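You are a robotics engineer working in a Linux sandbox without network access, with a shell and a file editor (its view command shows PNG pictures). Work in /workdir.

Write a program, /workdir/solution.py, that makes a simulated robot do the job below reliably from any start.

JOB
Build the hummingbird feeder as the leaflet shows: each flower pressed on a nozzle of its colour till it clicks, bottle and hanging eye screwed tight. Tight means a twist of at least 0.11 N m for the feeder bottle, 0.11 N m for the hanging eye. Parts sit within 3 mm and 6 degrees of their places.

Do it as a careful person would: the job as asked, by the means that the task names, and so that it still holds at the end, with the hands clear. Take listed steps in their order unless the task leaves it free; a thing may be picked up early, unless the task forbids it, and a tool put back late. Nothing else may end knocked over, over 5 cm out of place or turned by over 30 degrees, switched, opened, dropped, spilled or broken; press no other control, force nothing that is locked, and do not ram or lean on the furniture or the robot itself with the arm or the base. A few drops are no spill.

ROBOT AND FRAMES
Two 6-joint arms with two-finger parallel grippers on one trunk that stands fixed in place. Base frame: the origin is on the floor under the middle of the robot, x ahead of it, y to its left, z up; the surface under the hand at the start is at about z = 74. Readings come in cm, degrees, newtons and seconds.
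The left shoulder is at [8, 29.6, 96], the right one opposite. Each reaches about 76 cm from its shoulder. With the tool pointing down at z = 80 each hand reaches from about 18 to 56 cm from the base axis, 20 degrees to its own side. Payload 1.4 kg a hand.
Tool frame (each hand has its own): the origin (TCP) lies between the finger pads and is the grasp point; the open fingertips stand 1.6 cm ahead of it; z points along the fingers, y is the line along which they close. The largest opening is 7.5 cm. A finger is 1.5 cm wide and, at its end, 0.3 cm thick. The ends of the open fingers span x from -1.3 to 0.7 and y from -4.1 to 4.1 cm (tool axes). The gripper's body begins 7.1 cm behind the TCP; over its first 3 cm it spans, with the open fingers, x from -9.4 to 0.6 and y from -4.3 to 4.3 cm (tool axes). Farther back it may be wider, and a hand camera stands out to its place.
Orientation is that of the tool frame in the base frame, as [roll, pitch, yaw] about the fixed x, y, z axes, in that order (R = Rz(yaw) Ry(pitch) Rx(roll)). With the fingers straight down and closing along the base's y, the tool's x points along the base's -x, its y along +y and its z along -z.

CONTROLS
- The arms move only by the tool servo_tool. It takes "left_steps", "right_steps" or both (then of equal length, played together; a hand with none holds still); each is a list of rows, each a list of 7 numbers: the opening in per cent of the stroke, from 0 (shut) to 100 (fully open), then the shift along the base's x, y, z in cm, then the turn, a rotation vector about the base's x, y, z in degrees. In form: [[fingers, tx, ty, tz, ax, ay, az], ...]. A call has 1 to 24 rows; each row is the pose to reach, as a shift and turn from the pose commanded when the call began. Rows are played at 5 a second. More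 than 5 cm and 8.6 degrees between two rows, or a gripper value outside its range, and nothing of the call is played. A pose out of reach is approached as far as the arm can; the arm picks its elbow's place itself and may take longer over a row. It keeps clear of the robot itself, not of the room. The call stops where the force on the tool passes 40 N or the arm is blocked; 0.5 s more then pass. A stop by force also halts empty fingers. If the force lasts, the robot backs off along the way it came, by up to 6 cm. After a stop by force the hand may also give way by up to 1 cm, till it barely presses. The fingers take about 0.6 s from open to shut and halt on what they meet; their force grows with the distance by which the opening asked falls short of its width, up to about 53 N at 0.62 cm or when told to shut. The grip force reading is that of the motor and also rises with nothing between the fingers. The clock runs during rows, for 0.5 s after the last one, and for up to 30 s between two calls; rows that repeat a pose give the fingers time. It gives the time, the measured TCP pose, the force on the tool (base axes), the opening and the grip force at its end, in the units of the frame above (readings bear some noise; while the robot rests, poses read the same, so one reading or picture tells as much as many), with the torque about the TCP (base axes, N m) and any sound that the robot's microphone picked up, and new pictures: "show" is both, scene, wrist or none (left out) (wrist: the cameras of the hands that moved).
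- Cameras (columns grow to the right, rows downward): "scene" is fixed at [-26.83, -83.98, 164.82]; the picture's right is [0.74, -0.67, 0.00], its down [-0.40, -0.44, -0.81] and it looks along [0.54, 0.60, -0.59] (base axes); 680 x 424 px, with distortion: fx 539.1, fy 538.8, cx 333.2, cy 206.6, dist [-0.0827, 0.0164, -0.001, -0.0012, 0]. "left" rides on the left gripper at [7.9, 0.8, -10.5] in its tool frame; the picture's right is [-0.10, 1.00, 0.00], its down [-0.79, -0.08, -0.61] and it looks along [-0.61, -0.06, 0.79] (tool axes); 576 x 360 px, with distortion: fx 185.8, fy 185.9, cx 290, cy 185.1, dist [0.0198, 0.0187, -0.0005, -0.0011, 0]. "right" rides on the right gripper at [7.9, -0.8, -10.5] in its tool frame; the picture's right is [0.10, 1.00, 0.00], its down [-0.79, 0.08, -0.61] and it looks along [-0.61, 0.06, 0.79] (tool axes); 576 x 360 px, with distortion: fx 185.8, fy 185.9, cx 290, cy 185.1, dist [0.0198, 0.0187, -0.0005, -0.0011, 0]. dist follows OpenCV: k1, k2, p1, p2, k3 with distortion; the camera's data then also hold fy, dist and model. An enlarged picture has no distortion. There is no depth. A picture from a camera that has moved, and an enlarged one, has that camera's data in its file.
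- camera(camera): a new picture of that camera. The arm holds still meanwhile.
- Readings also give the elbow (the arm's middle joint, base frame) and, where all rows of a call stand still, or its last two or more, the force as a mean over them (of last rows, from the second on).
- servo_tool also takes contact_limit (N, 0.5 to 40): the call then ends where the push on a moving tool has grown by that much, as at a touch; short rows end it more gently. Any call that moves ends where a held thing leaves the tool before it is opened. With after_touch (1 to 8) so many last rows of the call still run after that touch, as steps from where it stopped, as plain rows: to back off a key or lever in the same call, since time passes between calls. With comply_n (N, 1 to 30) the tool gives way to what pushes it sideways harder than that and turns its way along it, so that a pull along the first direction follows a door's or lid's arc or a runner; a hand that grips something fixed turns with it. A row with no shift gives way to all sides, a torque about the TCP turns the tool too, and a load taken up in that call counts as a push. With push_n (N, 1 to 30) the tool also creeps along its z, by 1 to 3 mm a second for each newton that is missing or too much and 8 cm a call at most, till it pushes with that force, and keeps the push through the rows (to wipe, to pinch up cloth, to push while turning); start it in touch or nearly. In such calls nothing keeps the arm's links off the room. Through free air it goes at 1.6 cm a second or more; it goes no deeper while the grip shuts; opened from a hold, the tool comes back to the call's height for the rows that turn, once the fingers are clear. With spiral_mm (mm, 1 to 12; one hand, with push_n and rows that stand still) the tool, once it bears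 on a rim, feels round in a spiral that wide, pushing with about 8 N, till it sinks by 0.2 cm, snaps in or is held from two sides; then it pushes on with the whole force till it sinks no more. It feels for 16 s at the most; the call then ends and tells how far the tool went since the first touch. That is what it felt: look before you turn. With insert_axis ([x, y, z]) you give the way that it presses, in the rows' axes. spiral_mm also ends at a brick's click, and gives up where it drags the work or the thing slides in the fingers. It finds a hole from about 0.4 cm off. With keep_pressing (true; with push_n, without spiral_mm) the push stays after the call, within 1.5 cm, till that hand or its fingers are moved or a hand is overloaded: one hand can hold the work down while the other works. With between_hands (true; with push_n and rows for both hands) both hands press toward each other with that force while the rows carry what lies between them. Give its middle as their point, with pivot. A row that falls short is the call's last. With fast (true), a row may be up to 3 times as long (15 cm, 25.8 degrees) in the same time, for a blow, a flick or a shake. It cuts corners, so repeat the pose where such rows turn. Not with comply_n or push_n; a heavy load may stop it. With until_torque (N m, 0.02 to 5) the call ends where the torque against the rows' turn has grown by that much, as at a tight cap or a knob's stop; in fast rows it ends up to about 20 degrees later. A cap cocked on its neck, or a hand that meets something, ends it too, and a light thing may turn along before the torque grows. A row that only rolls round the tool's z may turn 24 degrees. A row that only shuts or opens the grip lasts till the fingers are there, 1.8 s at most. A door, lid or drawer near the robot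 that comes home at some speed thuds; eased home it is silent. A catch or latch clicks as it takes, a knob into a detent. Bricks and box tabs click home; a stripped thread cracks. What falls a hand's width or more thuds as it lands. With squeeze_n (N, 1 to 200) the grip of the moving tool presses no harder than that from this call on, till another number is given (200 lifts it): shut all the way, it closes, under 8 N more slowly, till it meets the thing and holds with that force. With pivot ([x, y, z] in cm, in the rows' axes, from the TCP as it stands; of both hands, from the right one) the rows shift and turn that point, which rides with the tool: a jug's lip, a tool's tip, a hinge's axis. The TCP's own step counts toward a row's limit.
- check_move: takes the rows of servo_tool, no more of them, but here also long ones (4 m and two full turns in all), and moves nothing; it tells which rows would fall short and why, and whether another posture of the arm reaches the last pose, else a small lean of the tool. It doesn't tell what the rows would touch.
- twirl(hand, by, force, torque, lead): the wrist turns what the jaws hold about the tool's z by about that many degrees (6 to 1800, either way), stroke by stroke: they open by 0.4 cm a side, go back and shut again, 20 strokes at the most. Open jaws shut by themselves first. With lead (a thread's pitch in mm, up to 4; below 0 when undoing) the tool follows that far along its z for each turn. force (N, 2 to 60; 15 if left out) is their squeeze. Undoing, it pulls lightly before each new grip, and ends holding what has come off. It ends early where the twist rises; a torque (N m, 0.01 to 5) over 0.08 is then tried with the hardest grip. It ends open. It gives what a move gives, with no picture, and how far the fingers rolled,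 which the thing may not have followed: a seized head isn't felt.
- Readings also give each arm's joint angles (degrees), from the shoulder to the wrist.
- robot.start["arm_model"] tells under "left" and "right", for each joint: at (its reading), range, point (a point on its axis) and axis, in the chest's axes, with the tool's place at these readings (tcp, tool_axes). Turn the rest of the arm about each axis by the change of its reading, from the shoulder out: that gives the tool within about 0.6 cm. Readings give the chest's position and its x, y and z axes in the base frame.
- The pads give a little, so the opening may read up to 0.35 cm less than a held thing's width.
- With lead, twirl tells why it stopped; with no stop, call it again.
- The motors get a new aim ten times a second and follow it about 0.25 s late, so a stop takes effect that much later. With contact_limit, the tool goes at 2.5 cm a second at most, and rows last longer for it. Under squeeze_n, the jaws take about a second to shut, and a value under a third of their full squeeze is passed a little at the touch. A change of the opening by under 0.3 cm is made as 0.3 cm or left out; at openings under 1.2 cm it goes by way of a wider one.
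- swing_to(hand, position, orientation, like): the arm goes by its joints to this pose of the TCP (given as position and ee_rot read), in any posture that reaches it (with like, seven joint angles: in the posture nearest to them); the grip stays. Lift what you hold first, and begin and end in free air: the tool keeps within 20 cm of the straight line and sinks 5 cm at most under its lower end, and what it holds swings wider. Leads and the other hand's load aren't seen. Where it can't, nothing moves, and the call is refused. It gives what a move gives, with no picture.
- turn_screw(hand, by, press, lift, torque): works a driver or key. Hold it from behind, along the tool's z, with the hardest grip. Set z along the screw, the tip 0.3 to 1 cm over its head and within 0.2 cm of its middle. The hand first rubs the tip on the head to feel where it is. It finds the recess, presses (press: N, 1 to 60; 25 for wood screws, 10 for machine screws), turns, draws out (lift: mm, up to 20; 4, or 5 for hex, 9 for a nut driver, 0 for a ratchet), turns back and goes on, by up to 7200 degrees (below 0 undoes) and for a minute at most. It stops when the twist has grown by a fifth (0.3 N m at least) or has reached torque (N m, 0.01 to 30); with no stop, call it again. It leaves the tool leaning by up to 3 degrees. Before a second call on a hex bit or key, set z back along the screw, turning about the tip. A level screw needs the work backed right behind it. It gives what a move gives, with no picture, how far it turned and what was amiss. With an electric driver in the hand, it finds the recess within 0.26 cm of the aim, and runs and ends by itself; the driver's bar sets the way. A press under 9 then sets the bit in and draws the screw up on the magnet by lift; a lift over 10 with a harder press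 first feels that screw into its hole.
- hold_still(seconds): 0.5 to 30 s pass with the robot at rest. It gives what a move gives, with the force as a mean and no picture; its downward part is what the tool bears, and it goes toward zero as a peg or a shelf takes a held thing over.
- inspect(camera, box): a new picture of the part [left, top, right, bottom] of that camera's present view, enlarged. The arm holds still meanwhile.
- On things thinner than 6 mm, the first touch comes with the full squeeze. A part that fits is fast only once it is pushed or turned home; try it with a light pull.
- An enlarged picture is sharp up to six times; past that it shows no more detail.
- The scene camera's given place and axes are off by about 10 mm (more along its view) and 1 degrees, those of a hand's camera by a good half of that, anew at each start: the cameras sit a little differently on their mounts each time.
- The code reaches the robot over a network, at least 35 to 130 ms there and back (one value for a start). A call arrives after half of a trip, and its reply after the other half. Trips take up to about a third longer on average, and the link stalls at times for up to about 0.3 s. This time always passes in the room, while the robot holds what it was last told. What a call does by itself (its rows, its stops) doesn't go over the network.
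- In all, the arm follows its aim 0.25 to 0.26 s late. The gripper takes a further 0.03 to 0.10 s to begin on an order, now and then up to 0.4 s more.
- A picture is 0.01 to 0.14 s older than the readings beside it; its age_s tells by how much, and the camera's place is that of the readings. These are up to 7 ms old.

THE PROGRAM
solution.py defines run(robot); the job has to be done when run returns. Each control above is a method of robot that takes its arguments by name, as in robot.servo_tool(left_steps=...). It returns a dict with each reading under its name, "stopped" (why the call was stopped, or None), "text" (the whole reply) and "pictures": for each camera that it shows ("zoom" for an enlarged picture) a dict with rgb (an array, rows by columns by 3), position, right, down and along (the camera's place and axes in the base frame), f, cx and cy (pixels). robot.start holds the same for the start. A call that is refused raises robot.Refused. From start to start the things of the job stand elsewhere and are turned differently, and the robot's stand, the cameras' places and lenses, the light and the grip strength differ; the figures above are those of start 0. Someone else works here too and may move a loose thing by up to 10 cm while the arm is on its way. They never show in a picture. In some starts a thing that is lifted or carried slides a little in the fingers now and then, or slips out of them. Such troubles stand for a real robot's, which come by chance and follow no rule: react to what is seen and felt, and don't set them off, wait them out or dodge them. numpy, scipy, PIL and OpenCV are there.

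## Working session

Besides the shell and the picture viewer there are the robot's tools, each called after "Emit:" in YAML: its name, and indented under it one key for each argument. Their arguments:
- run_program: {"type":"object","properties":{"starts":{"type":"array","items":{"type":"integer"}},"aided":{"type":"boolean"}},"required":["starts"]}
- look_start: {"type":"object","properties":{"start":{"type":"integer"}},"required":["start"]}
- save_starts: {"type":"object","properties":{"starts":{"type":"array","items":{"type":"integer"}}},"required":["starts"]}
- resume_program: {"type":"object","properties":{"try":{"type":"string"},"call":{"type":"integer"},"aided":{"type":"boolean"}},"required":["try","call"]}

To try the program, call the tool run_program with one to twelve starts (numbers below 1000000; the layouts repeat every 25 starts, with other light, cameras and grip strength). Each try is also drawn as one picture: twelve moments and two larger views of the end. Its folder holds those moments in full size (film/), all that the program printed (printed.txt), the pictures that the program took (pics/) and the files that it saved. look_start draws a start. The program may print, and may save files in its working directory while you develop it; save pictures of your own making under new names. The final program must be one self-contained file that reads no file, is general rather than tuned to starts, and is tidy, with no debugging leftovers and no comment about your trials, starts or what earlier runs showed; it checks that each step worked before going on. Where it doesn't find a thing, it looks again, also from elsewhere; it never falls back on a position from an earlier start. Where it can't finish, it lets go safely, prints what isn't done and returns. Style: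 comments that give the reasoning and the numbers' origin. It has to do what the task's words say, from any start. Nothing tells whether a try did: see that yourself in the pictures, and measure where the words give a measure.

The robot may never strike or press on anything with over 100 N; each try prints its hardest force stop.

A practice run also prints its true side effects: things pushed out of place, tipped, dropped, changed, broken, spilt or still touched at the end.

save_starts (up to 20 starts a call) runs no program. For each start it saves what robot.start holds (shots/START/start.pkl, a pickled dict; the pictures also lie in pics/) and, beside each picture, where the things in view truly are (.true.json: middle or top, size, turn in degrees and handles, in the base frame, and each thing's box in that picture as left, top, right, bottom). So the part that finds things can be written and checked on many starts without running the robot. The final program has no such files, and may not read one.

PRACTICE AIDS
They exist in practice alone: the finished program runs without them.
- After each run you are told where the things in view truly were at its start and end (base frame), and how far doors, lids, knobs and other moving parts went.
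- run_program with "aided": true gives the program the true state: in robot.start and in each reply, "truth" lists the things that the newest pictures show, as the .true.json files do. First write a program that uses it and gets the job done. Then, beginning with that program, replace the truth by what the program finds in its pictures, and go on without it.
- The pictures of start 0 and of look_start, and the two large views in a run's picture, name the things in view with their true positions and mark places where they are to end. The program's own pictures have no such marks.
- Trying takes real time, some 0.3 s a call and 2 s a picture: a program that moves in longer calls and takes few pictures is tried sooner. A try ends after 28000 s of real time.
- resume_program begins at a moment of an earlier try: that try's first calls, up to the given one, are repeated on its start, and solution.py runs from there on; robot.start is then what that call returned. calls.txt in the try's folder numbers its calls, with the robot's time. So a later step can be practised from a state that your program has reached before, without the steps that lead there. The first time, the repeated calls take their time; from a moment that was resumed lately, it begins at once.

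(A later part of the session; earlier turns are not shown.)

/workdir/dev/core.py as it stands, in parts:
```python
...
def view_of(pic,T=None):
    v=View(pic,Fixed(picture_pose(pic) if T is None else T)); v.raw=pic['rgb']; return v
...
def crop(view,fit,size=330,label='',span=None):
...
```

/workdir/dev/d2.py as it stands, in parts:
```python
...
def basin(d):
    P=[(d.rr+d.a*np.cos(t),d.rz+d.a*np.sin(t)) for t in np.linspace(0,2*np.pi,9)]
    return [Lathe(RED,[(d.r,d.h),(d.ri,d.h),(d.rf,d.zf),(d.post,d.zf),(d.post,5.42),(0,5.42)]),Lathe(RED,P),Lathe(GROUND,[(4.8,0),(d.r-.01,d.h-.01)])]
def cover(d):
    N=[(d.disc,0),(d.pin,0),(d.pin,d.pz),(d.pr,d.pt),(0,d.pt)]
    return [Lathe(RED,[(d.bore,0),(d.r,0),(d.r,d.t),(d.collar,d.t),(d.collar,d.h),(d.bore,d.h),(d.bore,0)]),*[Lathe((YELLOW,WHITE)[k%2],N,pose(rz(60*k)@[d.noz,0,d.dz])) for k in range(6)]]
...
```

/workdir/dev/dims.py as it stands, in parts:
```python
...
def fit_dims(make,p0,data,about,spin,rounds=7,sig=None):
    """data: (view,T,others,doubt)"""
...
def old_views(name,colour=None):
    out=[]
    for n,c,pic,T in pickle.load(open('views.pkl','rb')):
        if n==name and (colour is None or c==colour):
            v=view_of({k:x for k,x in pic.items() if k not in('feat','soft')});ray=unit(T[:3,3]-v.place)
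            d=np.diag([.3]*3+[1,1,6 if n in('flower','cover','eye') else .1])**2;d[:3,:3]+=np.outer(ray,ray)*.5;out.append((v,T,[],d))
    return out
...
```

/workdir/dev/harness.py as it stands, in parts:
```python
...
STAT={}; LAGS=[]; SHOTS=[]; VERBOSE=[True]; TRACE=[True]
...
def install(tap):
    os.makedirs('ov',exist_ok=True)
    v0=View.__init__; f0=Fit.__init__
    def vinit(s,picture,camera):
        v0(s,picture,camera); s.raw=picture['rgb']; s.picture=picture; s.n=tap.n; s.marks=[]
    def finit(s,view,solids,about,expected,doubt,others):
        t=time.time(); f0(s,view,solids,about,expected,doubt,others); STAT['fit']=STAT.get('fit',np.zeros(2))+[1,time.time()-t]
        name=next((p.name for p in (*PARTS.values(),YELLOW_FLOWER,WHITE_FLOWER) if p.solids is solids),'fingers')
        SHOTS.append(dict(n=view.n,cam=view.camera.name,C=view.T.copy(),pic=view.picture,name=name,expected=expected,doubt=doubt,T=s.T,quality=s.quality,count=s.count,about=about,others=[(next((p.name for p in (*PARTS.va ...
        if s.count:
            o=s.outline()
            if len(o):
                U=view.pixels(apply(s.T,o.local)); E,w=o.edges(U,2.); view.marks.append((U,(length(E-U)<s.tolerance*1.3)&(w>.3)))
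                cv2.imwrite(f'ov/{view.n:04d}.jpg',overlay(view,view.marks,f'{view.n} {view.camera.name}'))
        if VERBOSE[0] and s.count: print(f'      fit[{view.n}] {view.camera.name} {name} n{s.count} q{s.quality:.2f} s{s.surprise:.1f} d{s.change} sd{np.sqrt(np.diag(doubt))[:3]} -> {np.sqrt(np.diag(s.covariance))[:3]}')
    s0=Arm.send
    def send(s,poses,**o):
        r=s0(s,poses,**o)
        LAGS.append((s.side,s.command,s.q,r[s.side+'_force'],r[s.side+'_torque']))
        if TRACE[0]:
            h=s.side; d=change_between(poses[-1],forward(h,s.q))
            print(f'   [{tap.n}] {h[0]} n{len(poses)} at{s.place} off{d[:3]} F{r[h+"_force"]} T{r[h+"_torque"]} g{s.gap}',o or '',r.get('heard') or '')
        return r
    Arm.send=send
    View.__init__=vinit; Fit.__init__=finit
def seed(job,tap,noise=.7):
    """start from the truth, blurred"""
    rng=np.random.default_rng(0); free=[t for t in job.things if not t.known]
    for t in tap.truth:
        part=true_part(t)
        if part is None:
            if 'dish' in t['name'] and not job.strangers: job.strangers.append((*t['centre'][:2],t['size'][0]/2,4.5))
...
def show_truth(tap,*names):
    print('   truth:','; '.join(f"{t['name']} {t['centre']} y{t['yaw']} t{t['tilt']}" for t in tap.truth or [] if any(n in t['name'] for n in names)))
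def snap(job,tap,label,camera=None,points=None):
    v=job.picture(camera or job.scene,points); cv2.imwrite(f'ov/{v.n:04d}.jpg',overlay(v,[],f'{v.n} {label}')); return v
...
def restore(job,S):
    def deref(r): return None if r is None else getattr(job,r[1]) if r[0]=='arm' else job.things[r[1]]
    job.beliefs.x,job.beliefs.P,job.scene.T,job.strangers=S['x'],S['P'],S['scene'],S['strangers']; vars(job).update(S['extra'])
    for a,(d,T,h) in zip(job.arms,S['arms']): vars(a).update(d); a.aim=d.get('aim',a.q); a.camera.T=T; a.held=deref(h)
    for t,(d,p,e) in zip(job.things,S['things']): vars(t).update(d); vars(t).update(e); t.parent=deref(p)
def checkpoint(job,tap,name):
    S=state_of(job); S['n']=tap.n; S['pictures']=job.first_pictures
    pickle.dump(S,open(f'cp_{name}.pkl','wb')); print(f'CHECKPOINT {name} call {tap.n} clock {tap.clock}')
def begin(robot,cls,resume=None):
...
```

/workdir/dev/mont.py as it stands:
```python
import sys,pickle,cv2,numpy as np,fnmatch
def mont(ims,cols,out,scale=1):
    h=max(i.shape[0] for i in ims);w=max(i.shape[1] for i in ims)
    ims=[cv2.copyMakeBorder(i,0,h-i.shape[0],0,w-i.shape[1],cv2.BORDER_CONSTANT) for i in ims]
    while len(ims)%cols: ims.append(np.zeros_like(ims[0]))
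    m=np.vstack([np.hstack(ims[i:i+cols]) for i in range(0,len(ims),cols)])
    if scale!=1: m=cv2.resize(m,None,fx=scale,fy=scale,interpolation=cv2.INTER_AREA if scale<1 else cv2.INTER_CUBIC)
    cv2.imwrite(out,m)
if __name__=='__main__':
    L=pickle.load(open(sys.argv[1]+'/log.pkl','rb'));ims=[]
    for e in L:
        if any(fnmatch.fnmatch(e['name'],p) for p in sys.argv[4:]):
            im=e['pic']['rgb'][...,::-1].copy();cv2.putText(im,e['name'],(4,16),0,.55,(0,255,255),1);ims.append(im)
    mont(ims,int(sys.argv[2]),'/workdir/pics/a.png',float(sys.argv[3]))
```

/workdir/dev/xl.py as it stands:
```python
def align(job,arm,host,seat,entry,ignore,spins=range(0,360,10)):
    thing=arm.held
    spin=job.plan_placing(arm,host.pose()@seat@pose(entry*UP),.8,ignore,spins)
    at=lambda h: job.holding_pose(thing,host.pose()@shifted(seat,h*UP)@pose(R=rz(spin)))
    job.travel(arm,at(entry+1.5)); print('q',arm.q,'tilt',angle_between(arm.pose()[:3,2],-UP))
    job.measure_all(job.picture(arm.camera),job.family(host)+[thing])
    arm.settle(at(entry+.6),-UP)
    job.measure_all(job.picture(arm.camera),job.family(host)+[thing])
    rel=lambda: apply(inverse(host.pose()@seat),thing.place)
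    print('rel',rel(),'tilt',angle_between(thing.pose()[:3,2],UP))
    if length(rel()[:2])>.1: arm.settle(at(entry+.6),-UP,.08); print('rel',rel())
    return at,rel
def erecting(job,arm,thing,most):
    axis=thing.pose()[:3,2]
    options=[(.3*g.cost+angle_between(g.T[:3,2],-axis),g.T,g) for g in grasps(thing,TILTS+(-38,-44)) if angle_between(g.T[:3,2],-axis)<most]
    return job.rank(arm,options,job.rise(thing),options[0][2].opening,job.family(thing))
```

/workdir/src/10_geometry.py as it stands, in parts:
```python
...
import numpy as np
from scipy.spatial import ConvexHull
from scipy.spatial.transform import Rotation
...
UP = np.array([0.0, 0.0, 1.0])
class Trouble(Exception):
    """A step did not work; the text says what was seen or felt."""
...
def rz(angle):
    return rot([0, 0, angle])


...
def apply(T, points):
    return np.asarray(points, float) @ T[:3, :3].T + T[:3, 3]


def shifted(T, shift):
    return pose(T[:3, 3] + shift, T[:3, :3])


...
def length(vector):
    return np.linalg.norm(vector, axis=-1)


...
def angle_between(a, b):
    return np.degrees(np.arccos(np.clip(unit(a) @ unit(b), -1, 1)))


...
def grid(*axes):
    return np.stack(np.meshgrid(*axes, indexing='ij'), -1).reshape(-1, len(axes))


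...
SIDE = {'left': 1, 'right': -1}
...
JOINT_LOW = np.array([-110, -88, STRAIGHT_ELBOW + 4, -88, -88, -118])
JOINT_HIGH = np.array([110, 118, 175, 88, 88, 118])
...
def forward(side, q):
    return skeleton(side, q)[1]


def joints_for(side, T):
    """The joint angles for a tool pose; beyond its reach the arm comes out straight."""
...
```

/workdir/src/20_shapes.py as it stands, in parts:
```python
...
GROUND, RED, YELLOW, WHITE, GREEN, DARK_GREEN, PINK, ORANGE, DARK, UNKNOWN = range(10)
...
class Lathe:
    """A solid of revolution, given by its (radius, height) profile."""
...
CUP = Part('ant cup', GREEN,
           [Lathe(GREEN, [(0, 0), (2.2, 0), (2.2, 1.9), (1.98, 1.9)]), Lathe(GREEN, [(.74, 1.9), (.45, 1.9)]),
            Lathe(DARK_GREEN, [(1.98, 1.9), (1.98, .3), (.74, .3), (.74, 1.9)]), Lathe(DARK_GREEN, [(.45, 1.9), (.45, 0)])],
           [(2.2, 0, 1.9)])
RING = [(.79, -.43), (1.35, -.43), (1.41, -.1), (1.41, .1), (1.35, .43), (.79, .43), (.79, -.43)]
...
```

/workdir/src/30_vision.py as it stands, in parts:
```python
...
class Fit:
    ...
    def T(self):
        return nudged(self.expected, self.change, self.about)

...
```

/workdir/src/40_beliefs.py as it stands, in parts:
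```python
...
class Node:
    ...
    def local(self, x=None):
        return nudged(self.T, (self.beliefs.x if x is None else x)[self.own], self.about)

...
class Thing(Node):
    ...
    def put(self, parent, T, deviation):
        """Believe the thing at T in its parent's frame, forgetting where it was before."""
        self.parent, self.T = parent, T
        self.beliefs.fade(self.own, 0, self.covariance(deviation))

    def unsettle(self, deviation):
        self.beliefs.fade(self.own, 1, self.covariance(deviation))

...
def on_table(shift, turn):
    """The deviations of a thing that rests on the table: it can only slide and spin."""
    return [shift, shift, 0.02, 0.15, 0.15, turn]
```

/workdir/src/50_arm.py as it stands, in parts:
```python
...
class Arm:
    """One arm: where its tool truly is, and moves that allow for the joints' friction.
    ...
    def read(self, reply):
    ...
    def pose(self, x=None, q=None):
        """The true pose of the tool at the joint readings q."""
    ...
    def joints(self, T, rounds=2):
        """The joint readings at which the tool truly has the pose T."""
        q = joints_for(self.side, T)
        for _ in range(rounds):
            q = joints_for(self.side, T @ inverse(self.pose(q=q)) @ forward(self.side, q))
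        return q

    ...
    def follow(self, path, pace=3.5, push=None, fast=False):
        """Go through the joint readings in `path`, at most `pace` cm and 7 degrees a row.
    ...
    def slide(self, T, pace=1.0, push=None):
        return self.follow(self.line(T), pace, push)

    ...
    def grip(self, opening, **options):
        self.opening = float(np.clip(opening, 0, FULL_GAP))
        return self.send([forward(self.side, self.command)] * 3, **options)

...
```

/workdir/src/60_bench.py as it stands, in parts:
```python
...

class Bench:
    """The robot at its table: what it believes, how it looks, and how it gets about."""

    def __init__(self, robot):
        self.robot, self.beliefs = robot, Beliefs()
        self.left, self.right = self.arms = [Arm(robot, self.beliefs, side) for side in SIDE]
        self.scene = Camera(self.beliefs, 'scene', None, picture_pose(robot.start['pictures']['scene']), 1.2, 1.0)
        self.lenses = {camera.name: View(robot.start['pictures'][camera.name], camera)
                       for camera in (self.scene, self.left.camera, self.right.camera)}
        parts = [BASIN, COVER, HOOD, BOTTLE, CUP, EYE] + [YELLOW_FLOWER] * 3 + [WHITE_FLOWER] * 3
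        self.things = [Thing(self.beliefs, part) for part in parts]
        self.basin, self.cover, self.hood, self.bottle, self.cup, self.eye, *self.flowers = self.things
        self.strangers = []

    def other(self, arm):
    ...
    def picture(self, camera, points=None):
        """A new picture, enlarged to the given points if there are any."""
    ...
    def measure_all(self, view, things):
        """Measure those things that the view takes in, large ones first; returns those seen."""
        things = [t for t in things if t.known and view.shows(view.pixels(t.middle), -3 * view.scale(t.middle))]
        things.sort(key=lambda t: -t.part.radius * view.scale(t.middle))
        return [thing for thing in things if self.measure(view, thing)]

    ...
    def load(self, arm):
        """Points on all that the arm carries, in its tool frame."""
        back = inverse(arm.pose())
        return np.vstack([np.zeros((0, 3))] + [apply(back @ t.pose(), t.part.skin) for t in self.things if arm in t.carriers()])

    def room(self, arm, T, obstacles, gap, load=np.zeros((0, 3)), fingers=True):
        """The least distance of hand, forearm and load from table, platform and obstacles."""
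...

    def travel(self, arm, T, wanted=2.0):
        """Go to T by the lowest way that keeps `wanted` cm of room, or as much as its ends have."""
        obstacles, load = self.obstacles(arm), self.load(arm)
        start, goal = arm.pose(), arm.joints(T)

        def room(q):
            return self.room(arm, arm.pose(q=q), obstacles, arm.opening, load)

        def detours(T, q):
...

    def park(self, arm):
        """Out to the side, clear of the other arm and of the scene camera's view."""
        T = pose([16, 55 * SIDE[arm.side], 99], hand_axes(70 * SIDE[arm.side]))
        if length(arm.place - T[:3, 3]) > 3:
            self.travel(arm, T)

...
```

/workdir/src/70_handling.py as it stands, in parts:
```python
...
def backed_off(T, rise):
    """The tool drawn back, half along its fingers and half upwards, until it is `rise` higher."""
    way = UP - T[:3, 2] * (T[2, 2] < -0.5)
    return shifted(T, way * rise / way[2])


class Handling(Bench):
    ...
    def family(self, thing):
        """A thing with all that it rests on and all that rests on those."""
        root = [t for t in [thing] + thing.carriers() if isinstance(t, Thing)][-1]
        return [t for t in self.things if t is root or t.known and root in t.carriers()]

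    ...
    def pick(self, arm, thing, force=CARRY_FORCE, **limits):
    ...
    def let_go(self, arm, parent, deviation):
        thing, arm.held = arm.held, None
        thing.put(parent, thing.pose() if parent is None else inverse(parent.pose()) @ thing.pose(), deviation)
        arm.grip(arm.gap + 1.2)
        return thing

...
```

View /workdir/pics/a.png

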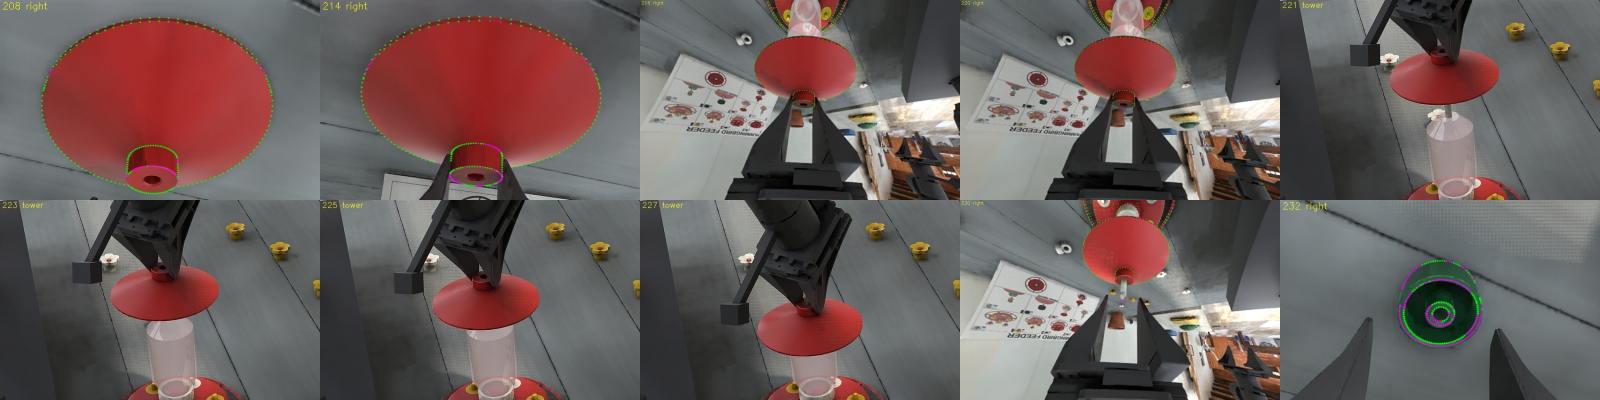

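```bash
cd /workdir/dev; grep -h -A8 '"ant cup"' ../shots/0/pics/*scene.true.json | tr -d ' \n' | cut -c1-300; echo; cat > d3.py <<'E'
from dims import *
ims=[]
def cup(d): return [Lathe(GREEN, [(0, 0), (d.r0, 0), (d.r, d.h), (d.ri, d.h)]), Lathe(GREEN, [(d.b, d.bh), (d.bi, d.bh)]),Lathe(DARK_GREEN, [(d.ri, d.h), (d.ri, .3), (d.b, .3), (d.b, d.bh)]), Lathe(DARK_GREEN, [(d.bi, d.bh), (d.bi, 0)])]
data=old_views('cup')
for sh in pickle.load(open(glob.glob('../runs/019*/shots.pkl')[0],'rb')):
    if sh['name']=='ant cup': data.append((view_of(sh['pic'],sh['C']),sh['expected'],[],sh['doubt']+np.diag([.1]*3+[.5]*3)))
fits=fit_dims(cup,dict(r0=2.1,r=2.25,h=2,ri=1.98,b=.78,bi=.45,bh=2),data,CUP.middle,True,8,dict(r=.01))
ims+=[crop(d[0],f,400) for d,f in zip(data,fits)]
mont(ims,3,'../pics/a.png')
E
python3 d3.py
```

```text
{"time_s":0.0,"things":[{"name":"feederbasin","centre":[38.7,4.9,76.7],"size":[17.3,17.3,5.4],"yaw":156.0,"tilt":0,"foot_top_z":[74.0,79.4],"box":[279,210,324,252]},{"name":"feedercover","centre":[63.2,15.6,74.9],"size":[12.9,12.9,1.8],"yaw":-13.0,"tilt":0,"foot_top_z":[74.0,75.8],"box":[309,169,353

{'r0': 2.265, 'r': 2.286, 'h': 1.881, 'ri': 1.936, 'b': 0.796, 'bi': 0.449, 'bh': 1.92} 
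 sd [0.009, 0.007, 0.011, 0.006, 0.004, 0.004, 0.011] 
 q [0.81 0.75 0.77 0.97 0.86 0.83]
```

View /workdir/pics/a.png

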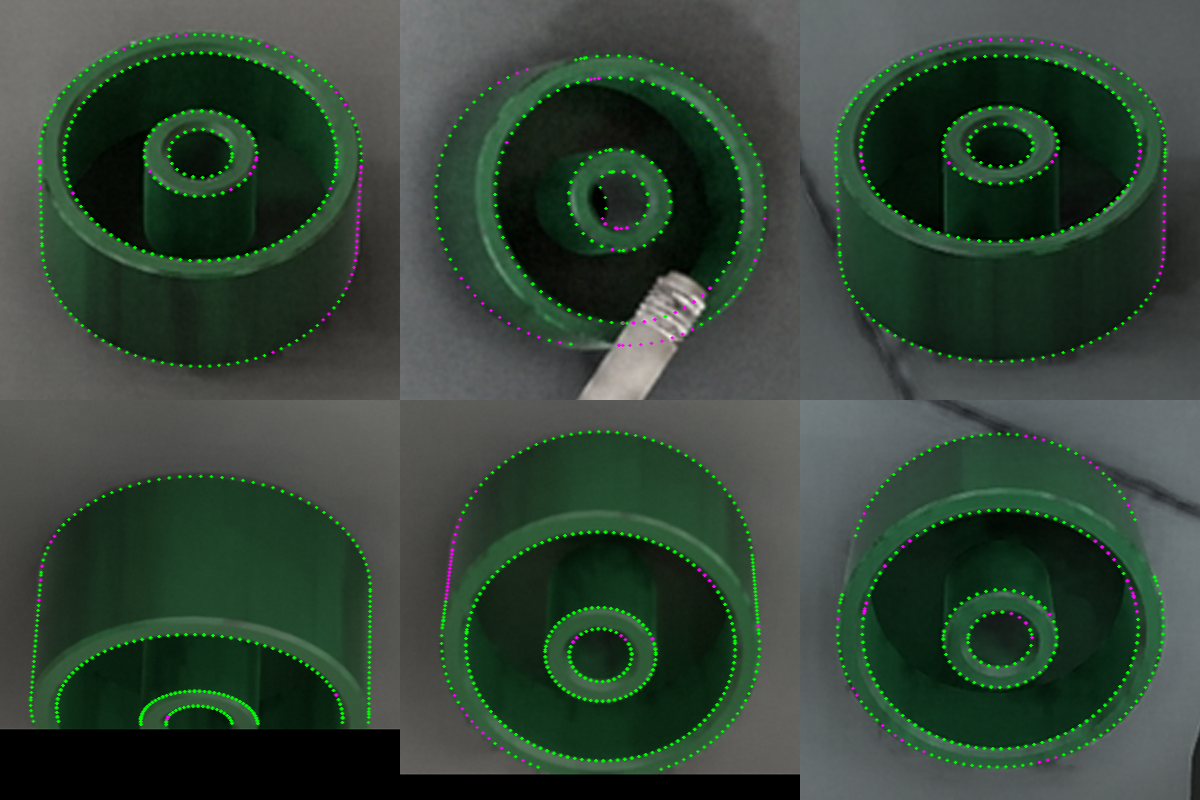

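```bash
cd /workdir; python3 - <<'E'
import json,glob
for s in (0,3,7):
    for t in json.load(open(glob.glob(f'shots/{s}/pics/*scene.true.json')[0]))['things']:
        if any(k in t['name'] for k in('cup','eye','hood','bottle')): print(t['name'],t['size'],t.get('foot_top_z'),end='; ')
    print()
p='src/20_shapes.py'; s=open(p).read()
s=s.replace("[(0, 0), (2.2, 0), (2.2, 1.9), (1.98, 1.9)]), Lathe(GREEN, [(.74, 1.9), (.45, 1.9)])","[(0, 0), (2.23, 0), (2.23, 1.88), (1.9, 1.88)]), Lathe(GREEN, [(.78, 1.9), (.44, 1.9)])").replace("[(1.98, 1.9), (1.98, .3), (.74, .3), (.74, 1.9)]), Lathe(DARK_GREEN, [(.45, 1.9), (.45, 0)])],\n           [(2.2, 0, 1.9)]","[(1.9, 1.88), (1.9, .3), (.78, .3), (.78, 1.9)]), Lathe(DARK_GREEN, [(.44, 1.9), (.44, 0)])],\n           [(2.23, 0, 1.95)]")
open(p,'w').write(s)
E
cat > dev/x7.py <<'E'
def experiment(robot):
    job,tap=begin(robot,Handling,'/workdir/runs/018_start10/cp_turned.pkl')
    arm=job.right; b=job.bottle; arm.held=None; arm.grip(7.3); b.put(job.basin,pose(4.4*UP),[.03,.03,.05,.2,.2,0]); arm.slide(shifted(arm.pose(),8.5*UP),3)
    job.cover.put(job.basin,pose(2.62*UP,job.basin.pose()[:3,:3].T@rz(116)),[.1,.1,.03,.2,.2,5]); job.basin.unsettle(on_table(.3,0))
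    tower=lambda: snap(job,tap,'tower',job.scene,apply(job.basin.pose(),grid([-6,6],[-6,6],[12,26])))
    for thing,z,entry in ((job.hood,10.3,4.5),(job.cup,13.7,2.9)):
        job.pick(arm,thing); show_truth(tap,thing.name)
        at,rel=align(job,arm,b,pose(z*UP),entry+(1.8 if thing is job.hood else 0),[b]); tower(); show_truth(tap,thing.name,'bottle')
        for h in (entry-.7,-.4):
            arm.slide(at(h),.5,0); print('rel',rel())
            if rel()[2]>h+.45 and h>0: raise Trouble('missed')
        job.let_go(arm,b,[.05,.05,.3,1,1,0]); arm.slide(backed_off(arm.pose(),4),2); job.basin.unsettle(on_table(.3,0))
        job.measure_all(job.picture(arm.camera),job.family(b)); print(thing.local()[:3,3]); show_truth(tap,thing.name,'bottle')
    checkpoint(job,tap,'cup')
    e=job.eye; job.plan_grasp=lambda arm,thing: erecting(job,arm,thing,90)
    job.pick(arm,e,30); show_truth(tap,'eye'); print('in hand',angle_between(arm.pose()[:3,2],-e.pose()[:3,2])); checkpoint(job,tap,'eye')
    at,rel=align(job,arm,b,pose(16.6*UP),0,[b]); tower(); show_truth(tap,'eye','bottle')
    arm.slide(at(-.5),.25,0); print('rel',rel()); tower(); show_truth(tap,'eye','bottle'); checkpoint(job,tap,'eyeon')
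    job.let_go(arm,b,[.05,.05,.3,1,1,3]); tower(); show_truth(tap,'eye','bottle')
E
dev/mk x7.py
```

```text
rain hood [12.4, 12.4, 3.4] [74.0, 77.4]; ant cup [4.4, 4.4, 2.0] [74.0, 76.0]; feeder bottle [5.6, 5.6, 16.6] [74.0, 79.6]; hanging eye [2.6, 2.4, 4.0] [73.2, 76.6]; 
rain hood [12.4, 12.4, 3.4] [74.0, 77.4]; ant cup [4.4, 4.4, 2.0] [74.0, 76.0]; feeder bottle [5.6, 5.6, 16.6] [74.0, 79.6]; hanging eye [2.6, 2.4, 4.0] [73.2, 76.6]; 
rain hood [12.4, 12.4, 3.4] [74.0, 77.4]; ant cup [4.4, 4.4, 2.0] [74.0, 76.0]; feeder bottle [5.6, 5.6, 16.6] [74.0, 79.6]; hanging eye [2.6, 2.4, 4.0] [73.2, 76.6]; 
```

Emit:
resume_program:
  try: "018_start10"
  call: 204
  aided: true

```text
start 10: the program ran to its end; ended at 421 s after 41 calls; force stops 0; side effects: none; picture: runs/020_start10/film.png
truly, at the start (base frame, cm): feeder basin middle [34.2, 1.1, 76.7], turned -49.0 degrees; feeder cover middle [63.6, 5.3, 74.9], turned 80.0 degrees; rain hood middle [63.2, -15.2, 75.7], turned -91.0 degrees; ant cup middle [42.8, -22.2, 75.0], turned -12.0 degrees; yellow feeder flower middle [58.8, 18.0, 75.0], turned -136.0 degrees; white feeder flower middle [32.9, 17.4, 75.0], turned -37.0 degrees; yellow feeder flower middle [56.0, 31.7, 75.0], turned 20.0 degrees; white feeder flower middle [28.5, 37.0, 75.0], turned 98.0 degrees; yellow feeder flower middle [50.8, 41.0, 75.0], turned -179.0 degrees; white feeder flower middle [67.6, 35.3, 75.0], turned 25.0 degrees; feeder bottle middle [38.5, -34.3, 76.8], turned 39.0 degrees; hanging eye middle [51.7, -10.0, 74.9], turned -126.0 degrees
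truly, at the end (base frame, cm): feeder basin middle [30.8, -5.9, 76.7], turned 7.0 degrees; feeder cover middle [30.8, -5.9, 77.5], turned 115.0 degrees; rain hood middle [30.9, -5.9, 90.5], turned -60.0 degrees; ant cup middle [30.8, -5.9, 93.2], turned 70.0 degrees; yellow feeder flower middle [58.8, 18.0, 75.0], turned -136.0 degrees; white feeder flower middle [32.9, 17.4, 75.0], turned -37.0 degrees; yellow feeder flower middle [56.0, 31.7, 75.0], turned 20.0 degrees; white feeder flower middle [28.5, 37.0, 75.0], turned 98.0 degrees; yellow feeder flower middle [50.8, 41.0, 75.0], turned -179.0 degrees; white feeder flower middle [67.6, 35.3, 75.0], turned 25.0 degrees; feeder bottle middle [30.8, -5.9, 86.7], turned 117.0 degrees; hanging eye middle [51.7, -10.0, 74.9], turned -126.0 degrees
Traceback (most recent call last):
  File "solution.py", line 1282, in run
    try: experiment(robot)
         ~~~~~~~~~~^^^^^^^
  File "solution.py", line 1319, in experiment
    job.pick(arm,e,30); show_truth(tap,'eye'); print('in hand',angle_between(arm.pose()[:3,2],-e.pose()[:3,2])); checkpoint(job,tap,'eye')
    ~~~~~~~~^^^^^^^^^^
  File "solution.py", line 1123, in pick
    self.travel(arm, hover)
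    ~~~~~~~~~~~^^^^^^^^^^^^
  File "solution.py", line 997, in travel
    raise Trouble(f'no free way for the {arm.side} hand')
<run_path>.Trouble: no free way for the right hand
```

```bash
cd /workdir; dev/lg 020 xx 150| sed 's/feeder //g; s/ T\[.*\] g/ g/; s/ sd\[.*//' | tail -n +36 | head -90; dev/ov 020 5 320 228-400
```

```text
[-0.03  0.1  10.18]
   truth: rain hood [30.9, -5.9, 90.5] y-60.0 t0; bottle [30.8, -5.9, 86.7] y117.0 t0
   [228] r n14 at[ 42.43 -22.15  79.4 ] off[0.33 0.35 0.4 ] F[-3.0, -1.0, 2.5] g5.91  
      fit[229] right ant cup n440 q0.76 s3.3 d[ 0.08 -0.06  0.33  0.38 -0.6  -0.03]
   [230] r n5 at[ 42.14 -21.96  79.17] off[ 0.37 -0.31  0.27] F[0.6, -0.8, 1.6] g5.91  
   [231] r n5 at[ 42.11 -21.94  76.03] off[ 0.34 -0.22  0.25] F[0.6, 0.1, 2.5] g5.91  
   [232] r n3 at[ 42.   -21.91  75.81] off[ 0.23 -0.19  0.02] F[0.2, -1.1, 2.1] g4.41 {'squeeze_n': 20} 
   [233] r n6 at[ 42.17 -21.67  79.09] off[-0.45 -0.15 -1.2 ] F[0.0, -0.2, -1.6] g4.41  
      fit[234] right ant cup n457 q0.75 s0.7 d[ 0.05  0.01 -0.02  0.68 -0.32  0.01]
   truth: ant cup [43.0, -22.0, 78.2] y-12.0 t0
   [235] r n22 at[30.25 -6.39 98.37] off[-0.15 -0.21 -0.34] F[-2.9, -4.8, -2.6] g4.41  
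q [50.56 21.65 77.48 81.27 -2.72 48.46] tilt 1.4931742297238344
      fit[236] right hood n95 q0.85 s1.3 d[ 0.07  0.09  0.16 -0.02  0.04  0.01]
      fit[236] right basin n111 q0.80 s0.3 d[ 0.02 -0.02 -0.01 -0.02 -0.03 -0.  ]
      fit[236] right cover n48 q0.96 s0.6 d[-0.   -0.04  0.03 -0.04  0.01  0.09]
      fit[236] right ant cup n196 q0.75 s0.6 d[ 0.01  0.   -0.02  0.06 -0.12  0.  ]
   [237] r n4 at[30.27 -6.24 97.35] off[ 0.18 -0.21 -0.77] F[4.5, 2.9, 1.7] g4.41  
   [238] r n4 at[30.45 -6.1  97.57] off[ 0.28 -0.11 -0.64] F[3.1, 1.4, 0.5] g4.41  
      fit[239] right hood n93 q0.93 s1.3 d[0.03 0.07 0.06 0.09 0.03 0.  ]
      fit[239] right basin n91 q0.82 s1.2 d[ 0.02  0.09 -0.05  0.15 -0.03  0.  ]
      fit[239] right cover n47 q0.91 s0.1 d[-0.   -0.    0.01  0.    0.01  0.07]
      fit[239] right ant cup n196 q0.74 s0.5 d[ 0.    0.01 -0.02  0.05 -0.1  -0.  ]
rel [-0.02  0.03  3.55] tilt 0.25653128547667026
   truth: ant cup [30.8, -5.9, 96.9] y70.0 t1; bottle [30.8, -5.9, 86.7] y117.0 t0
   [241] r n4 at[30.41 -6.13 96.35] off[ 0.23 -0.13 -0.53] F[3.7, 4.2, 0.1] g4.41  
rel [-0.05  0.02  2.35]
   [242] r n9 at[30.38 -6.12 93.89] off[ 0.18 -0.13  0.44] F[0.4, 0.3, 5.5] g4.41  
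rel [-0.08 -0.01 -0.11]
   [243] r n3 at[30.4  -6.16 93.94] off[ 0.2  -0.18  0.49] F[-0.3, -1.9, -1.0] g5.61  
   [244] r n5 at[30.42 -5.97 98.07] off[ 0.21 -0.1  -1.02] F[-0.5, -1.0, -1.7] g5.61  
      fit[245] right hood n99 q0.90 s0.8 d[ 0.02  0.    0.09 -0.05  0.1   0.  ]
      fit[245] right basin n90 q0.83 s0.3 d[ 0.01  0.02 -0.03  0.03 -0.02 -0.  ]
      fit[245] right cover n47 q0.96 s0.5 d[-0.02 -0.02  0.03 -0.03  0.02  0.03]
      fit[245] right ant cup n154 q0.75 s1.2 d[ 0.03 -0.08  0.24  0.14  0.23  0.  ]
      fit[245] right bottle n16 q0.91 s0.8 d[ 0.02 -0.01 -0.05  0.1   0.09  0.  ]
[-0.06 -0.01 13.83]
   truth: ant cup [30.8, -5.9, 93.2] y70.0 t0; bottle [30.8, -5.9, 86.7] y117.0 t0
CHECKPOINT cup call 245 clock 420.9
Traceback (most recent call last):
  File "solution.py", line 1282, in run
    try: experiment(robot)
         ~~~~~~~~~~^^^^^^^
  File "solution.py", line 1319, in experiment
    job.pick(arm,e,30); show_truth(tap,'eye'); print('in hand',angle_between(arm.pose()[:3,2],-e.pose()[:3,2])); checkpoint(job,tap,'eye')
    ~~~~~~~~^^^^^^^^^^
  File "solution.py", line 1123, in pick
    self.travel(arm, hover)
    ~~~~~~~~~~~^^^^^^^^^^^^
  File "solution.py", line 997, in travel
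    raise Trouble(f'no free way for the {arm.side} hand')
<run_path>.Trouble: no free way for the right hand

stat {'servo_tool': [29.0, 80.0], 'inspect': [6.0, 6.0], 'fit': [31.0, 2.0], 'camera': [6.0, 7.0]} real 99
6 
```

View /workdir/pics/a.png

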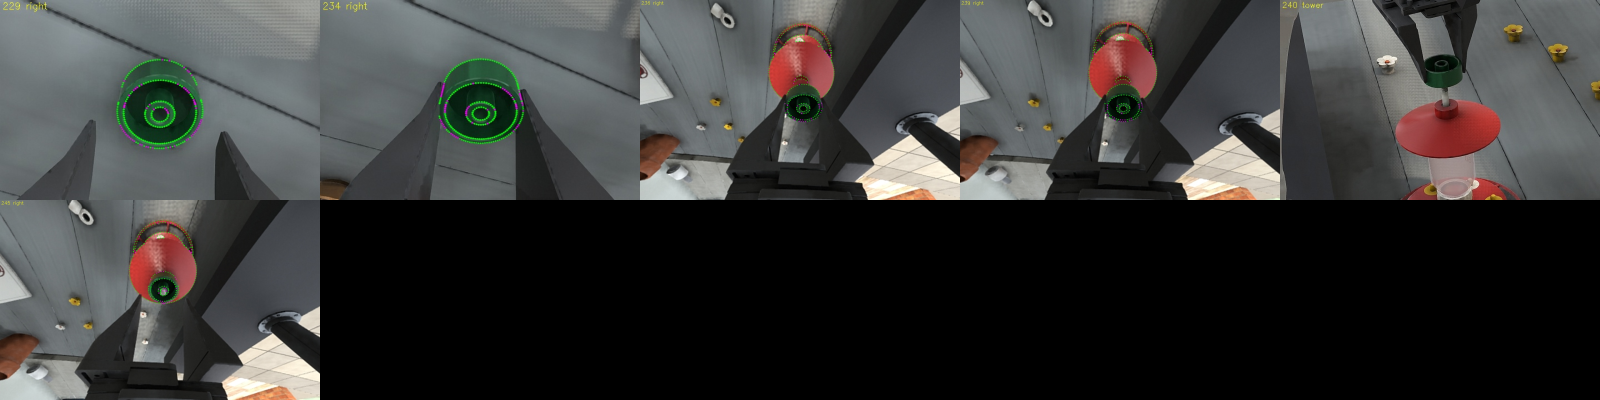

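```bash
cd /workdir; python3 - <<'E'
p='src/60_bench.py'; s=open(p).read()
a=s.index("    def travel(self"); b=s.index("    def park(self")
s=s[:a]+'''    def route(self, arm, T, wanted):
        """Joint readings on a short way to T that keeps `wanted` cm of room, or None.

        The way is sought among random stations; a leg is only tested once the shortest way uses it.
        """
        obstacles, load, gap = self.obstacles(arm), self.load(arm), max(arm.gap, arm.opening * (arm.held is None))
        stations, ends = [arm.q, arm.joints(T)], [arm.pose(), T]
        rooms = [self.room(arm, end, obstacles, gap, load) for end in ends]

        def free(q):
            # Near either end, the need grows from the room that this end has.
            here = arm.pose(q=q)
            needs = [room - 0.3 + 0.25 * length(here[:3, 3] - end[:3, 3]) for room, end in zip(rooms, ends)]
            return self.room(arm, here, obstacles, gap, load) >= min(wanted, *needs)

        def free_leg(a, b):
            count = int(2 + np.abs(b - a).max() / 2)
            return all(free(a + (b - a) * share) for share in self.random.permutation(count) / count)

        tested = {}
        while len(stations) < 130:
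            places = np.array([np.r_[forward(arm.side, q)[:3, 3], 0.15 * q] for q in stations])
            costs = length(places[:, None] - places) + 2
            for _ in range(len(stations)):
                for (i, j), is_free in tested.items():
                    costs[i, j] = costs[j, i] = costs[i, j] if is_free else 0
                before, way = dijkstra(costs, indices=1, return_predecessors=True)[1], [0]
                while before[way[-1]] >= 0:
                    way.append(before[way[-1]])
                if len(way) == 1:
                    break
                for leg in zip(way, way[1:]):
                    if leg not in tested:
                        tested[leg] = free_leg(stations[leg[0]], stations[leg[1]])
                    if not tested[leg]:
                        break
                else:
                    return [stations[k] for k in way[1:]]
            for k in range(40):
                share, spread = np.clip(self.random.uniform(-.5, 1.5), 0, 1), 1 + k / 4
                q = stations[0] + share * (stations[1] - stations[0])
                shift = spread * (self.random.normal(size=3) * [1, 1, .5] + 0.6 * UP)
                q = joints_for(arm.side, shifted(forward(arm.side, q), shift))
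                q = np.clip(q, JOINT_LOW + 2, JOINT_HIGH - 2)
                if free(q):
                    stations.append(q)
            stations.append(stations[0])
        return None

    def travel(self, arm, T):
        way = self.route(arm, T, 2.0) or self.route(arm, T, 1.0)
        if way is None:
            raise Trouble(f'no free way for the {arm.side} hand')
        reply = arm.follow(way)
        if reply['stopped'] or length(arm.place - T[:3, 3]) > 2:
            raise Trouble(f'the {arm.side} hand was stopped on its way')

'''+s[b:]
s=s.replace("        self.strangers = []\n","        self.strangers, self.random = [], np.random.default_rng(0)\n")
open(p,'w').write(s)
p='src/10_geometry.py'; s=open(p).read()
s=s.replace("from scipy.spatial import ConvexHull","from scipy.sparse.csgraph import dijkstra\nfrom scipy.spatial import ConvexHull")
open(p,'w').write(s)
p='dev/harness.py'; s=open(p).read()
s=s.replace("    Arm.send=send\n","""    Arm.send=send
    r0=Bench.route
    def route(s,arm,T,w):
        t=time.time(); way=r0(s,arm,T,w); STAT['route']=STAT.get('route',np.zeros(2))+[1,time.time()-t]
        if way is None or len(way)>1: print('   route',w,round(time.time()-t,1),way and [forward(arm.side,q)[:3,3].round().tolist() for q in way])
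        return way
    Bench.route=route
""")
open(p,'w').write(s)
E
cat > dev/x8.py <<'E'
def experiment(robot):
    job,tap=begin(robot,Handling,'/workdir/runs/020_start10/cp_cup.pkl')
    arm=job.right; b=job.bottle
    tower=lambda: snap(job,tap,'tower',job.scene,apply(job.basin.pose(),grid([-4,4],[-4,4],[17,26])))
    e=job.eye; job.plan_grasp=lambda arm,thing: erecting(job,arm,thing,90)
    job.pick(arm,e,30); show_truth(tap,'eye'); print('in hand',angle_between(arm.pose()[:3,2],-e.pose()[:3,2]),e.local()[:3,2]); checkpoint(job,tap,'eye')
    at,rel=align(job,arm,b,pose(16.6*UP),0,[b]); tower(); show_truth(tap,'eye','bottle')
    arm.slide(at(-.5),.25,0); print('rel',rel()); tower(); show_truth(tap,'eye','bottle'); checkpoint(job,tap,'eyeon')
    job.let_go(arm,b,[.05,.05,.3,1,1,3]); tower(); show_truth(tap,'eye','bottle')
E
dev/mk x8.py
```

```text
(no output)
```

Emit:
resume_program:
  try: "020_start10"
  call: 245
  aided: true

```text
start 10: the program ran to its end; ended at 421 s after 0 calls; force stops 0; side effects: none; picture: runs/021_start10/film.png
truly, at the start (base frame, cm): feeder basin middle [34.2, 1.1, 76.7], turned -49.0 degrees; feeder cover middle [63.6, 5.3, 74.9], turned 80.0 degrees; rain hood middle [63.2, -15.2, 75.7], turned -91.0 degrees; ant cup middle [42.8, -22.2, 75.0], turned -12.0 degrees; yellow feeder flower middle [58.8, 18.0, 75.0], turned -136.0 degrees; white feeder flower middle [32.9, 17.4, 75.0], turned -37.0 degrees; yellow feeder flower middle [56.0, 31.7, 75.0], turned 20.0 degrees; white feeder flower middle [28.5, 37.0, 75.0], turned 98.0 degrees; yellow feeder flower middle [50.8, 41.0, 75.0], turned -179.0 degrees; white feeder flower middle [67.6, 35.3, 75.0], turned 25.0 degrees; feeder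 bottle middle [38.5, -34.3, 76.8], turned 39.0 degrees; hanging eye middle [51.7, -10.0, 74.9], turned -126.0 degrees
truly, at the end (base frame, cm): feeder basin middle [30.8, -5.9, 76.7], turned 7.0 degrees; feeder cover middle [30.8, -5.9, 77.5], turned 115.0 degrees; rain hood middle [30.9, -5.9, 90.5], turned -60.0 degrees; ant cup middle [30.8, -5.9, 93.2], turned 70.0 degrees; yellow feeder flower middle [58.8, 18.0, 75.0], turned -136.0 degrees; white feeder flower middle [32.9, 17.4, 75.0], turned -37.0 degrees; yellow feeder flower middle [56.0, 31.7, 75.0], turned 20.0 degrees; white feeder flower middle [28.5, 37.0, 75.0], turned 98.0 degrees; yellow feeder flower middle [50.8, 41.0, 75.0], turned -179.0 degrees; white feeder flower middle [67.6, 35.3, 75.0], turned 25.0 degrees; feeder bottle middle [30.8, -5.9, 86.7], turned 117.0 degrees; hanging eye middle [51.7, -10.0, 74.9], turned -126.0 degrees
Traceback (most recent call last):
  File "solution.py", line 1309, in run
    try: experiment(robot)
         ~~~~~~~~~~^^^^^^^
  File "solution.py", line 1336, in experiment
    job.pick(arm,e,30); show_truth(tap,'eye'); print('in hand',angle_between(arm.pose()[:3,2],-e.pose()[:3,2]),e.local()[:3,2]); checkpoint(job,tap,'eye')
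    ~~~~~~~~^^^^^^^^^^
  File "solution.py", line 1144, in pick
    self.travel(arm, hover)
    ~~~~~~~~~~~^^^^^^^^^^^^
  File "solution.py", line 1018, in travel
    raise Trouble(f'no free way for the {arm.side} hand')
<run_path>.Trouble: no free way for the right hand
```

```bash
cd /workdir; dev/lg 021 xx 150| sed 's/feeder //g; s/ T\[.*\] g/ g/; s/ sd\[.*//' | head -90; dev/ov 021 4 400 228-400
```

```text
   route 2.0 1.0 None
   route 1.0 1.0 None
Traceback (most recent call last):
  File "solution.py", line 1309, in run
    try: experiment(robot)
         ~~~~~~~~~~^^^^^^^
  File "solution.py", line 1336, in experiment
    job.pick(arm,e,30); show_truth(tap,'eye'); print('in hand',angle_between(arm.pose()[:3,2],-e.pose()[:3,2]),e.local()[:3,2]); checkpoint(job,tap,'e
    ~~~~~~~~^^^^^^^^^^
  File "solution.py", line 1144, in pick
    self.travel(arm, hover)
    ~~~~~~~~~~~^^^^^^^^^^^^
  File "solution.py", line 1018, in travel
    raise Trouble(f'no free way for the {arm.side} hand')
<run_path>.Trouble: no free way for the right hand

stat {'route': [2.0, 2.0]} real 2
0 []Traceback (most recent call last):
  File "/workdir/dev/ov", line 13, in <module>
    print(len(ims),[os.path.basename(f)[:4] for f in fs][-60:] if not ims else '');mont(ims,cols,'/workdir/pics/a.png')
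                                                                                   ~~~~^^^^^^^^^^^^^^^^^^^^^^^^^^^^^^^^
  File "/workdir/dev/mont.py", line 3, in mont
    h=max(i.shape[0] for i in ims);w=max(i.shape[1] for i in ims)
ValueError: max() iterable argument is empty
```

View /workdir/pics/a.png

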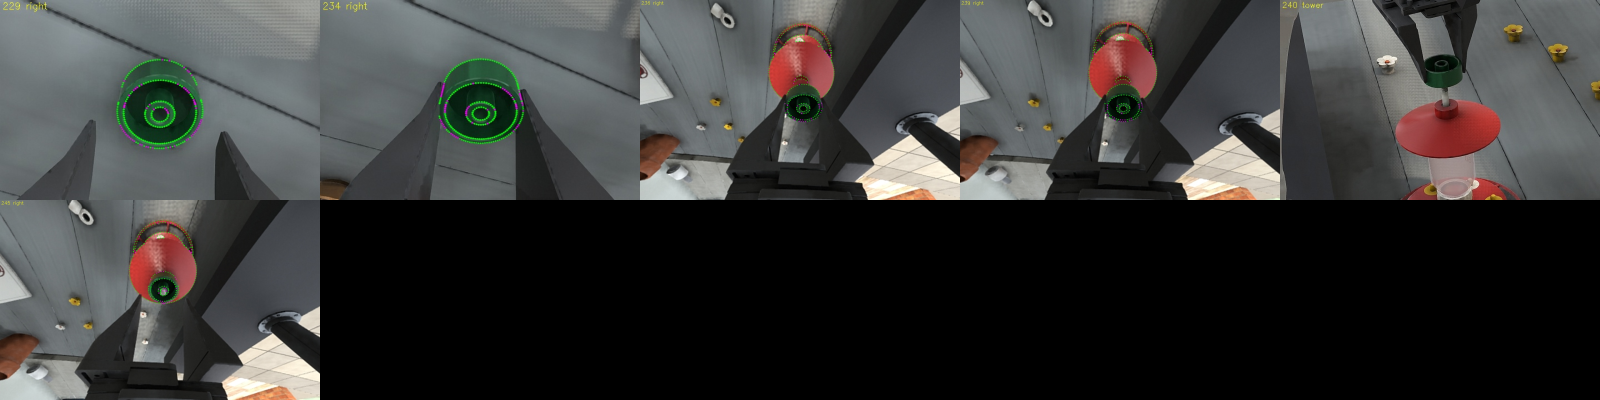

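```bash
cd /workdir/dev; cat > off.py <<'E'
from core import *
exec(open('/workdir/dev/harness.py').read()); exec(open('/workdir/dev/xl.py').read())
def offline(cp,cls):
    S=pickle.load(open(cp,'rb')); st=dict(pictures=S['pictures'])
    for side in SIDE: st.update({side+'_ee_rot':[180,0,180],side+'_position':[30,20*SIDE[side],96],side+'_finger_gap':7.5})
    job=cls(type('R',(),dict(start=st))); restore(job,S); return job
E
cat > t1.py <<'E'
from off import *
job=offline('../runs/020_start10/cp_cup.pkl',Handling); arm=job.right; e=job.eye
c,T,g=erecting(job,arm,e,90); H=backed_off(T,3.2); print(c,H,arm.joints(H),arm.q,arm.pose())
ob=job.obstacles(arm)
t=time.time()
for q in np.linspace(arm.q,arm.joints(H),25): print(round(job.room(arm,arm.pose(q=q),ob,5.6),1),end=' ')
print((time.time()-t)/25)
E
python3 t1.py
```

```text
80.35295578507834 [[-0.59  0.58  0.57 50.74]
 [ 0.42  0.82 -0.4  -9.45]
 [-0.69 -0.   -0.72 79.12]
 [ 0.    0.    0.    1.  ]] [ 33.53  47.57  85.34  27.55 -41.11 -62.83] [50.47 22.66 76.57 81.01 -2.07 48.44] [[ 0.17 -0.99  0.01 30.4 ]
 [-0.99 -0.17 -0.01 -5.96]
 [ 0.01 -0.01 -1.   98.03]
 [ 0.    0.    0.    1.  ]]
2.3 1.4 0.5 -0.3 -0.8 -0.9 -0.7 -0.3 -0.7 -0.3 -0.2 -0.1 0.3 -1.2 -2.5 -1.7 -1.9 -2.6 -1.8 -1.2 -0.7 0.8 2.3 3.0 2.5 0.0007535552978515625
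```

```bash
cd /workdir; python3 - <<'E'
p='src/60_bench.py'; s=open(p).read()
a=s.index("    def route(self"); b=s.index("    def travel(self")
s=s[:a]+'''    def route(self, arm, T, wanted):
        """Joint readings on a way to T that keeps `wanted` cm of room, or None.

        Where the straight way is barred, trees grow from both ends till they meet (RRT-connect).
        """
        obstacles, load, gap = self.obstacles(arm), self.load(arm), max(arm.gap, arm.opening * (arm.held is None))
        start, goal, ends = arm.q, arm.joints(T), [arm.pose(), T]
        rooms = [self.room(arm, end, obstacles, gap, load) for end in ends]

        def free(q):
            # Near either end, the need grows from the room that this end has.
            here = arm.pose(q=q)
            needs = [room - 0.3 + 0.25 * length(here[:3, 3] - end[:3, 3]) for room, end in zip(rooms, ends)]
            return self.room(arm, here, obstacles, gap, load) >= min(wanted, *needs)

        def steps(a, b):
            return np.linspace(a, b, int(2 + length((b - a) * JOINT_SWEEP) / 1.5))[1:]

        def grow(tree, target):
            way = min(tree, key=lambda way: length((way[-1] - target) * JOINT_SWEEP))
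            for k, q in enumerate(itertools.takewhile(free, steps(way[-1], target))):
                way = way + [q]
                if k % 3 == 2:
                    tree.append(way)
            return way

        trees = [[[start]], [[goal]]]
        for k in range(300):
            target = start + self.random.random() * (goal - start) + self.random.normal(size=6) * min(6 + k, 25)
            first = grow(trees[k % 2], np.clip(target, JOINT_LOW + 2, JOINT_HIGH - 2) if k else goal)
            second = grow(trees[1 - k % 2], first[-1])
            if np.allclose(first[-1], second[-1]):
                way = (first + second[::-1])[::-1 if k % 2 else 1]
                for _ in range(40 if k else 0):
                    i, j = sorted(self.random.integers(len(way), size=2))
                    cut = list(steps(way[i], way[j]))
                    if len(cut) < j - i and all(map(free, cut)):
                        way[i + 1:j + 1] = cut
                return way[2:-1:2] + [goal] if k else [goal]
        return None

'''+s[b:]
s=s.replace("class Bench:","# About how many cm the hand moves for a degree of each joint.\nJOINT_SWEEP = np.array([.8, .7, .55, .4, .3, .2])\n\n\nclass Bench:")
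open(p,'w').write(s)
p='src/10_geometry.py'; s=open(p).read()
s=s.replace("from scipy.sparse.csgraph import dijkstra\n","")
open(p,'w').write(s)
p='dev/harness.py'; s=open(p).read()
s=s.replace("way and [forward(arm.side,q)[:3,3].round().tolist() for q in way])","way and (len(way),[forward(arm.side,q)[:3,3].astype(int).tolist() for q in way[::5]]))")
open(p,'w').write(s)
E
cd dev; cat >> t1.py <<'E'
for k in range(6):
    t=time.time(); w=job.route(arm,H,2.); print(round(time.time()-t,1),w and (len(w),[forward(arm.side,q)[:3,3].astype(int).tolist() for q in w[::4]]))
E
python3 t1.py | tail -6
```

```text
0.2 (18, [[33, -5, 99], [42, -4, 101], [48, -6, 95], [53, -9, 88], [51, -9, 81]])
0.2 (18, [[32, -5, 100], [39, -3, 100], [45, -1, 95], [51, 0, 91], [52, -6, 82]])
0.1 (21, [[30, -4, 98], [32, 0, 96], [42, -3, 93], [50, -7, 89], [53, -9, 82], [51, -9, 79]])
0.1 (18, [[31, -8, 98], [36, -12, 96], [45, -9, 93], [54, -7, 92], [51, -8, 81]])
0.2 (18, [[32, -7, 99], [39, -8, 96], [46, -10, 92], [54, -13, 88], [51, -9, 80]])
0.5 (20, [[31, -5, 100], [37, -7, 102], [43, -8, 99], [48, -9, 92], [51, -9, 83]])
```

```bash
cd /workdir; dev/mk x8.py
```

```text
(no output)
```

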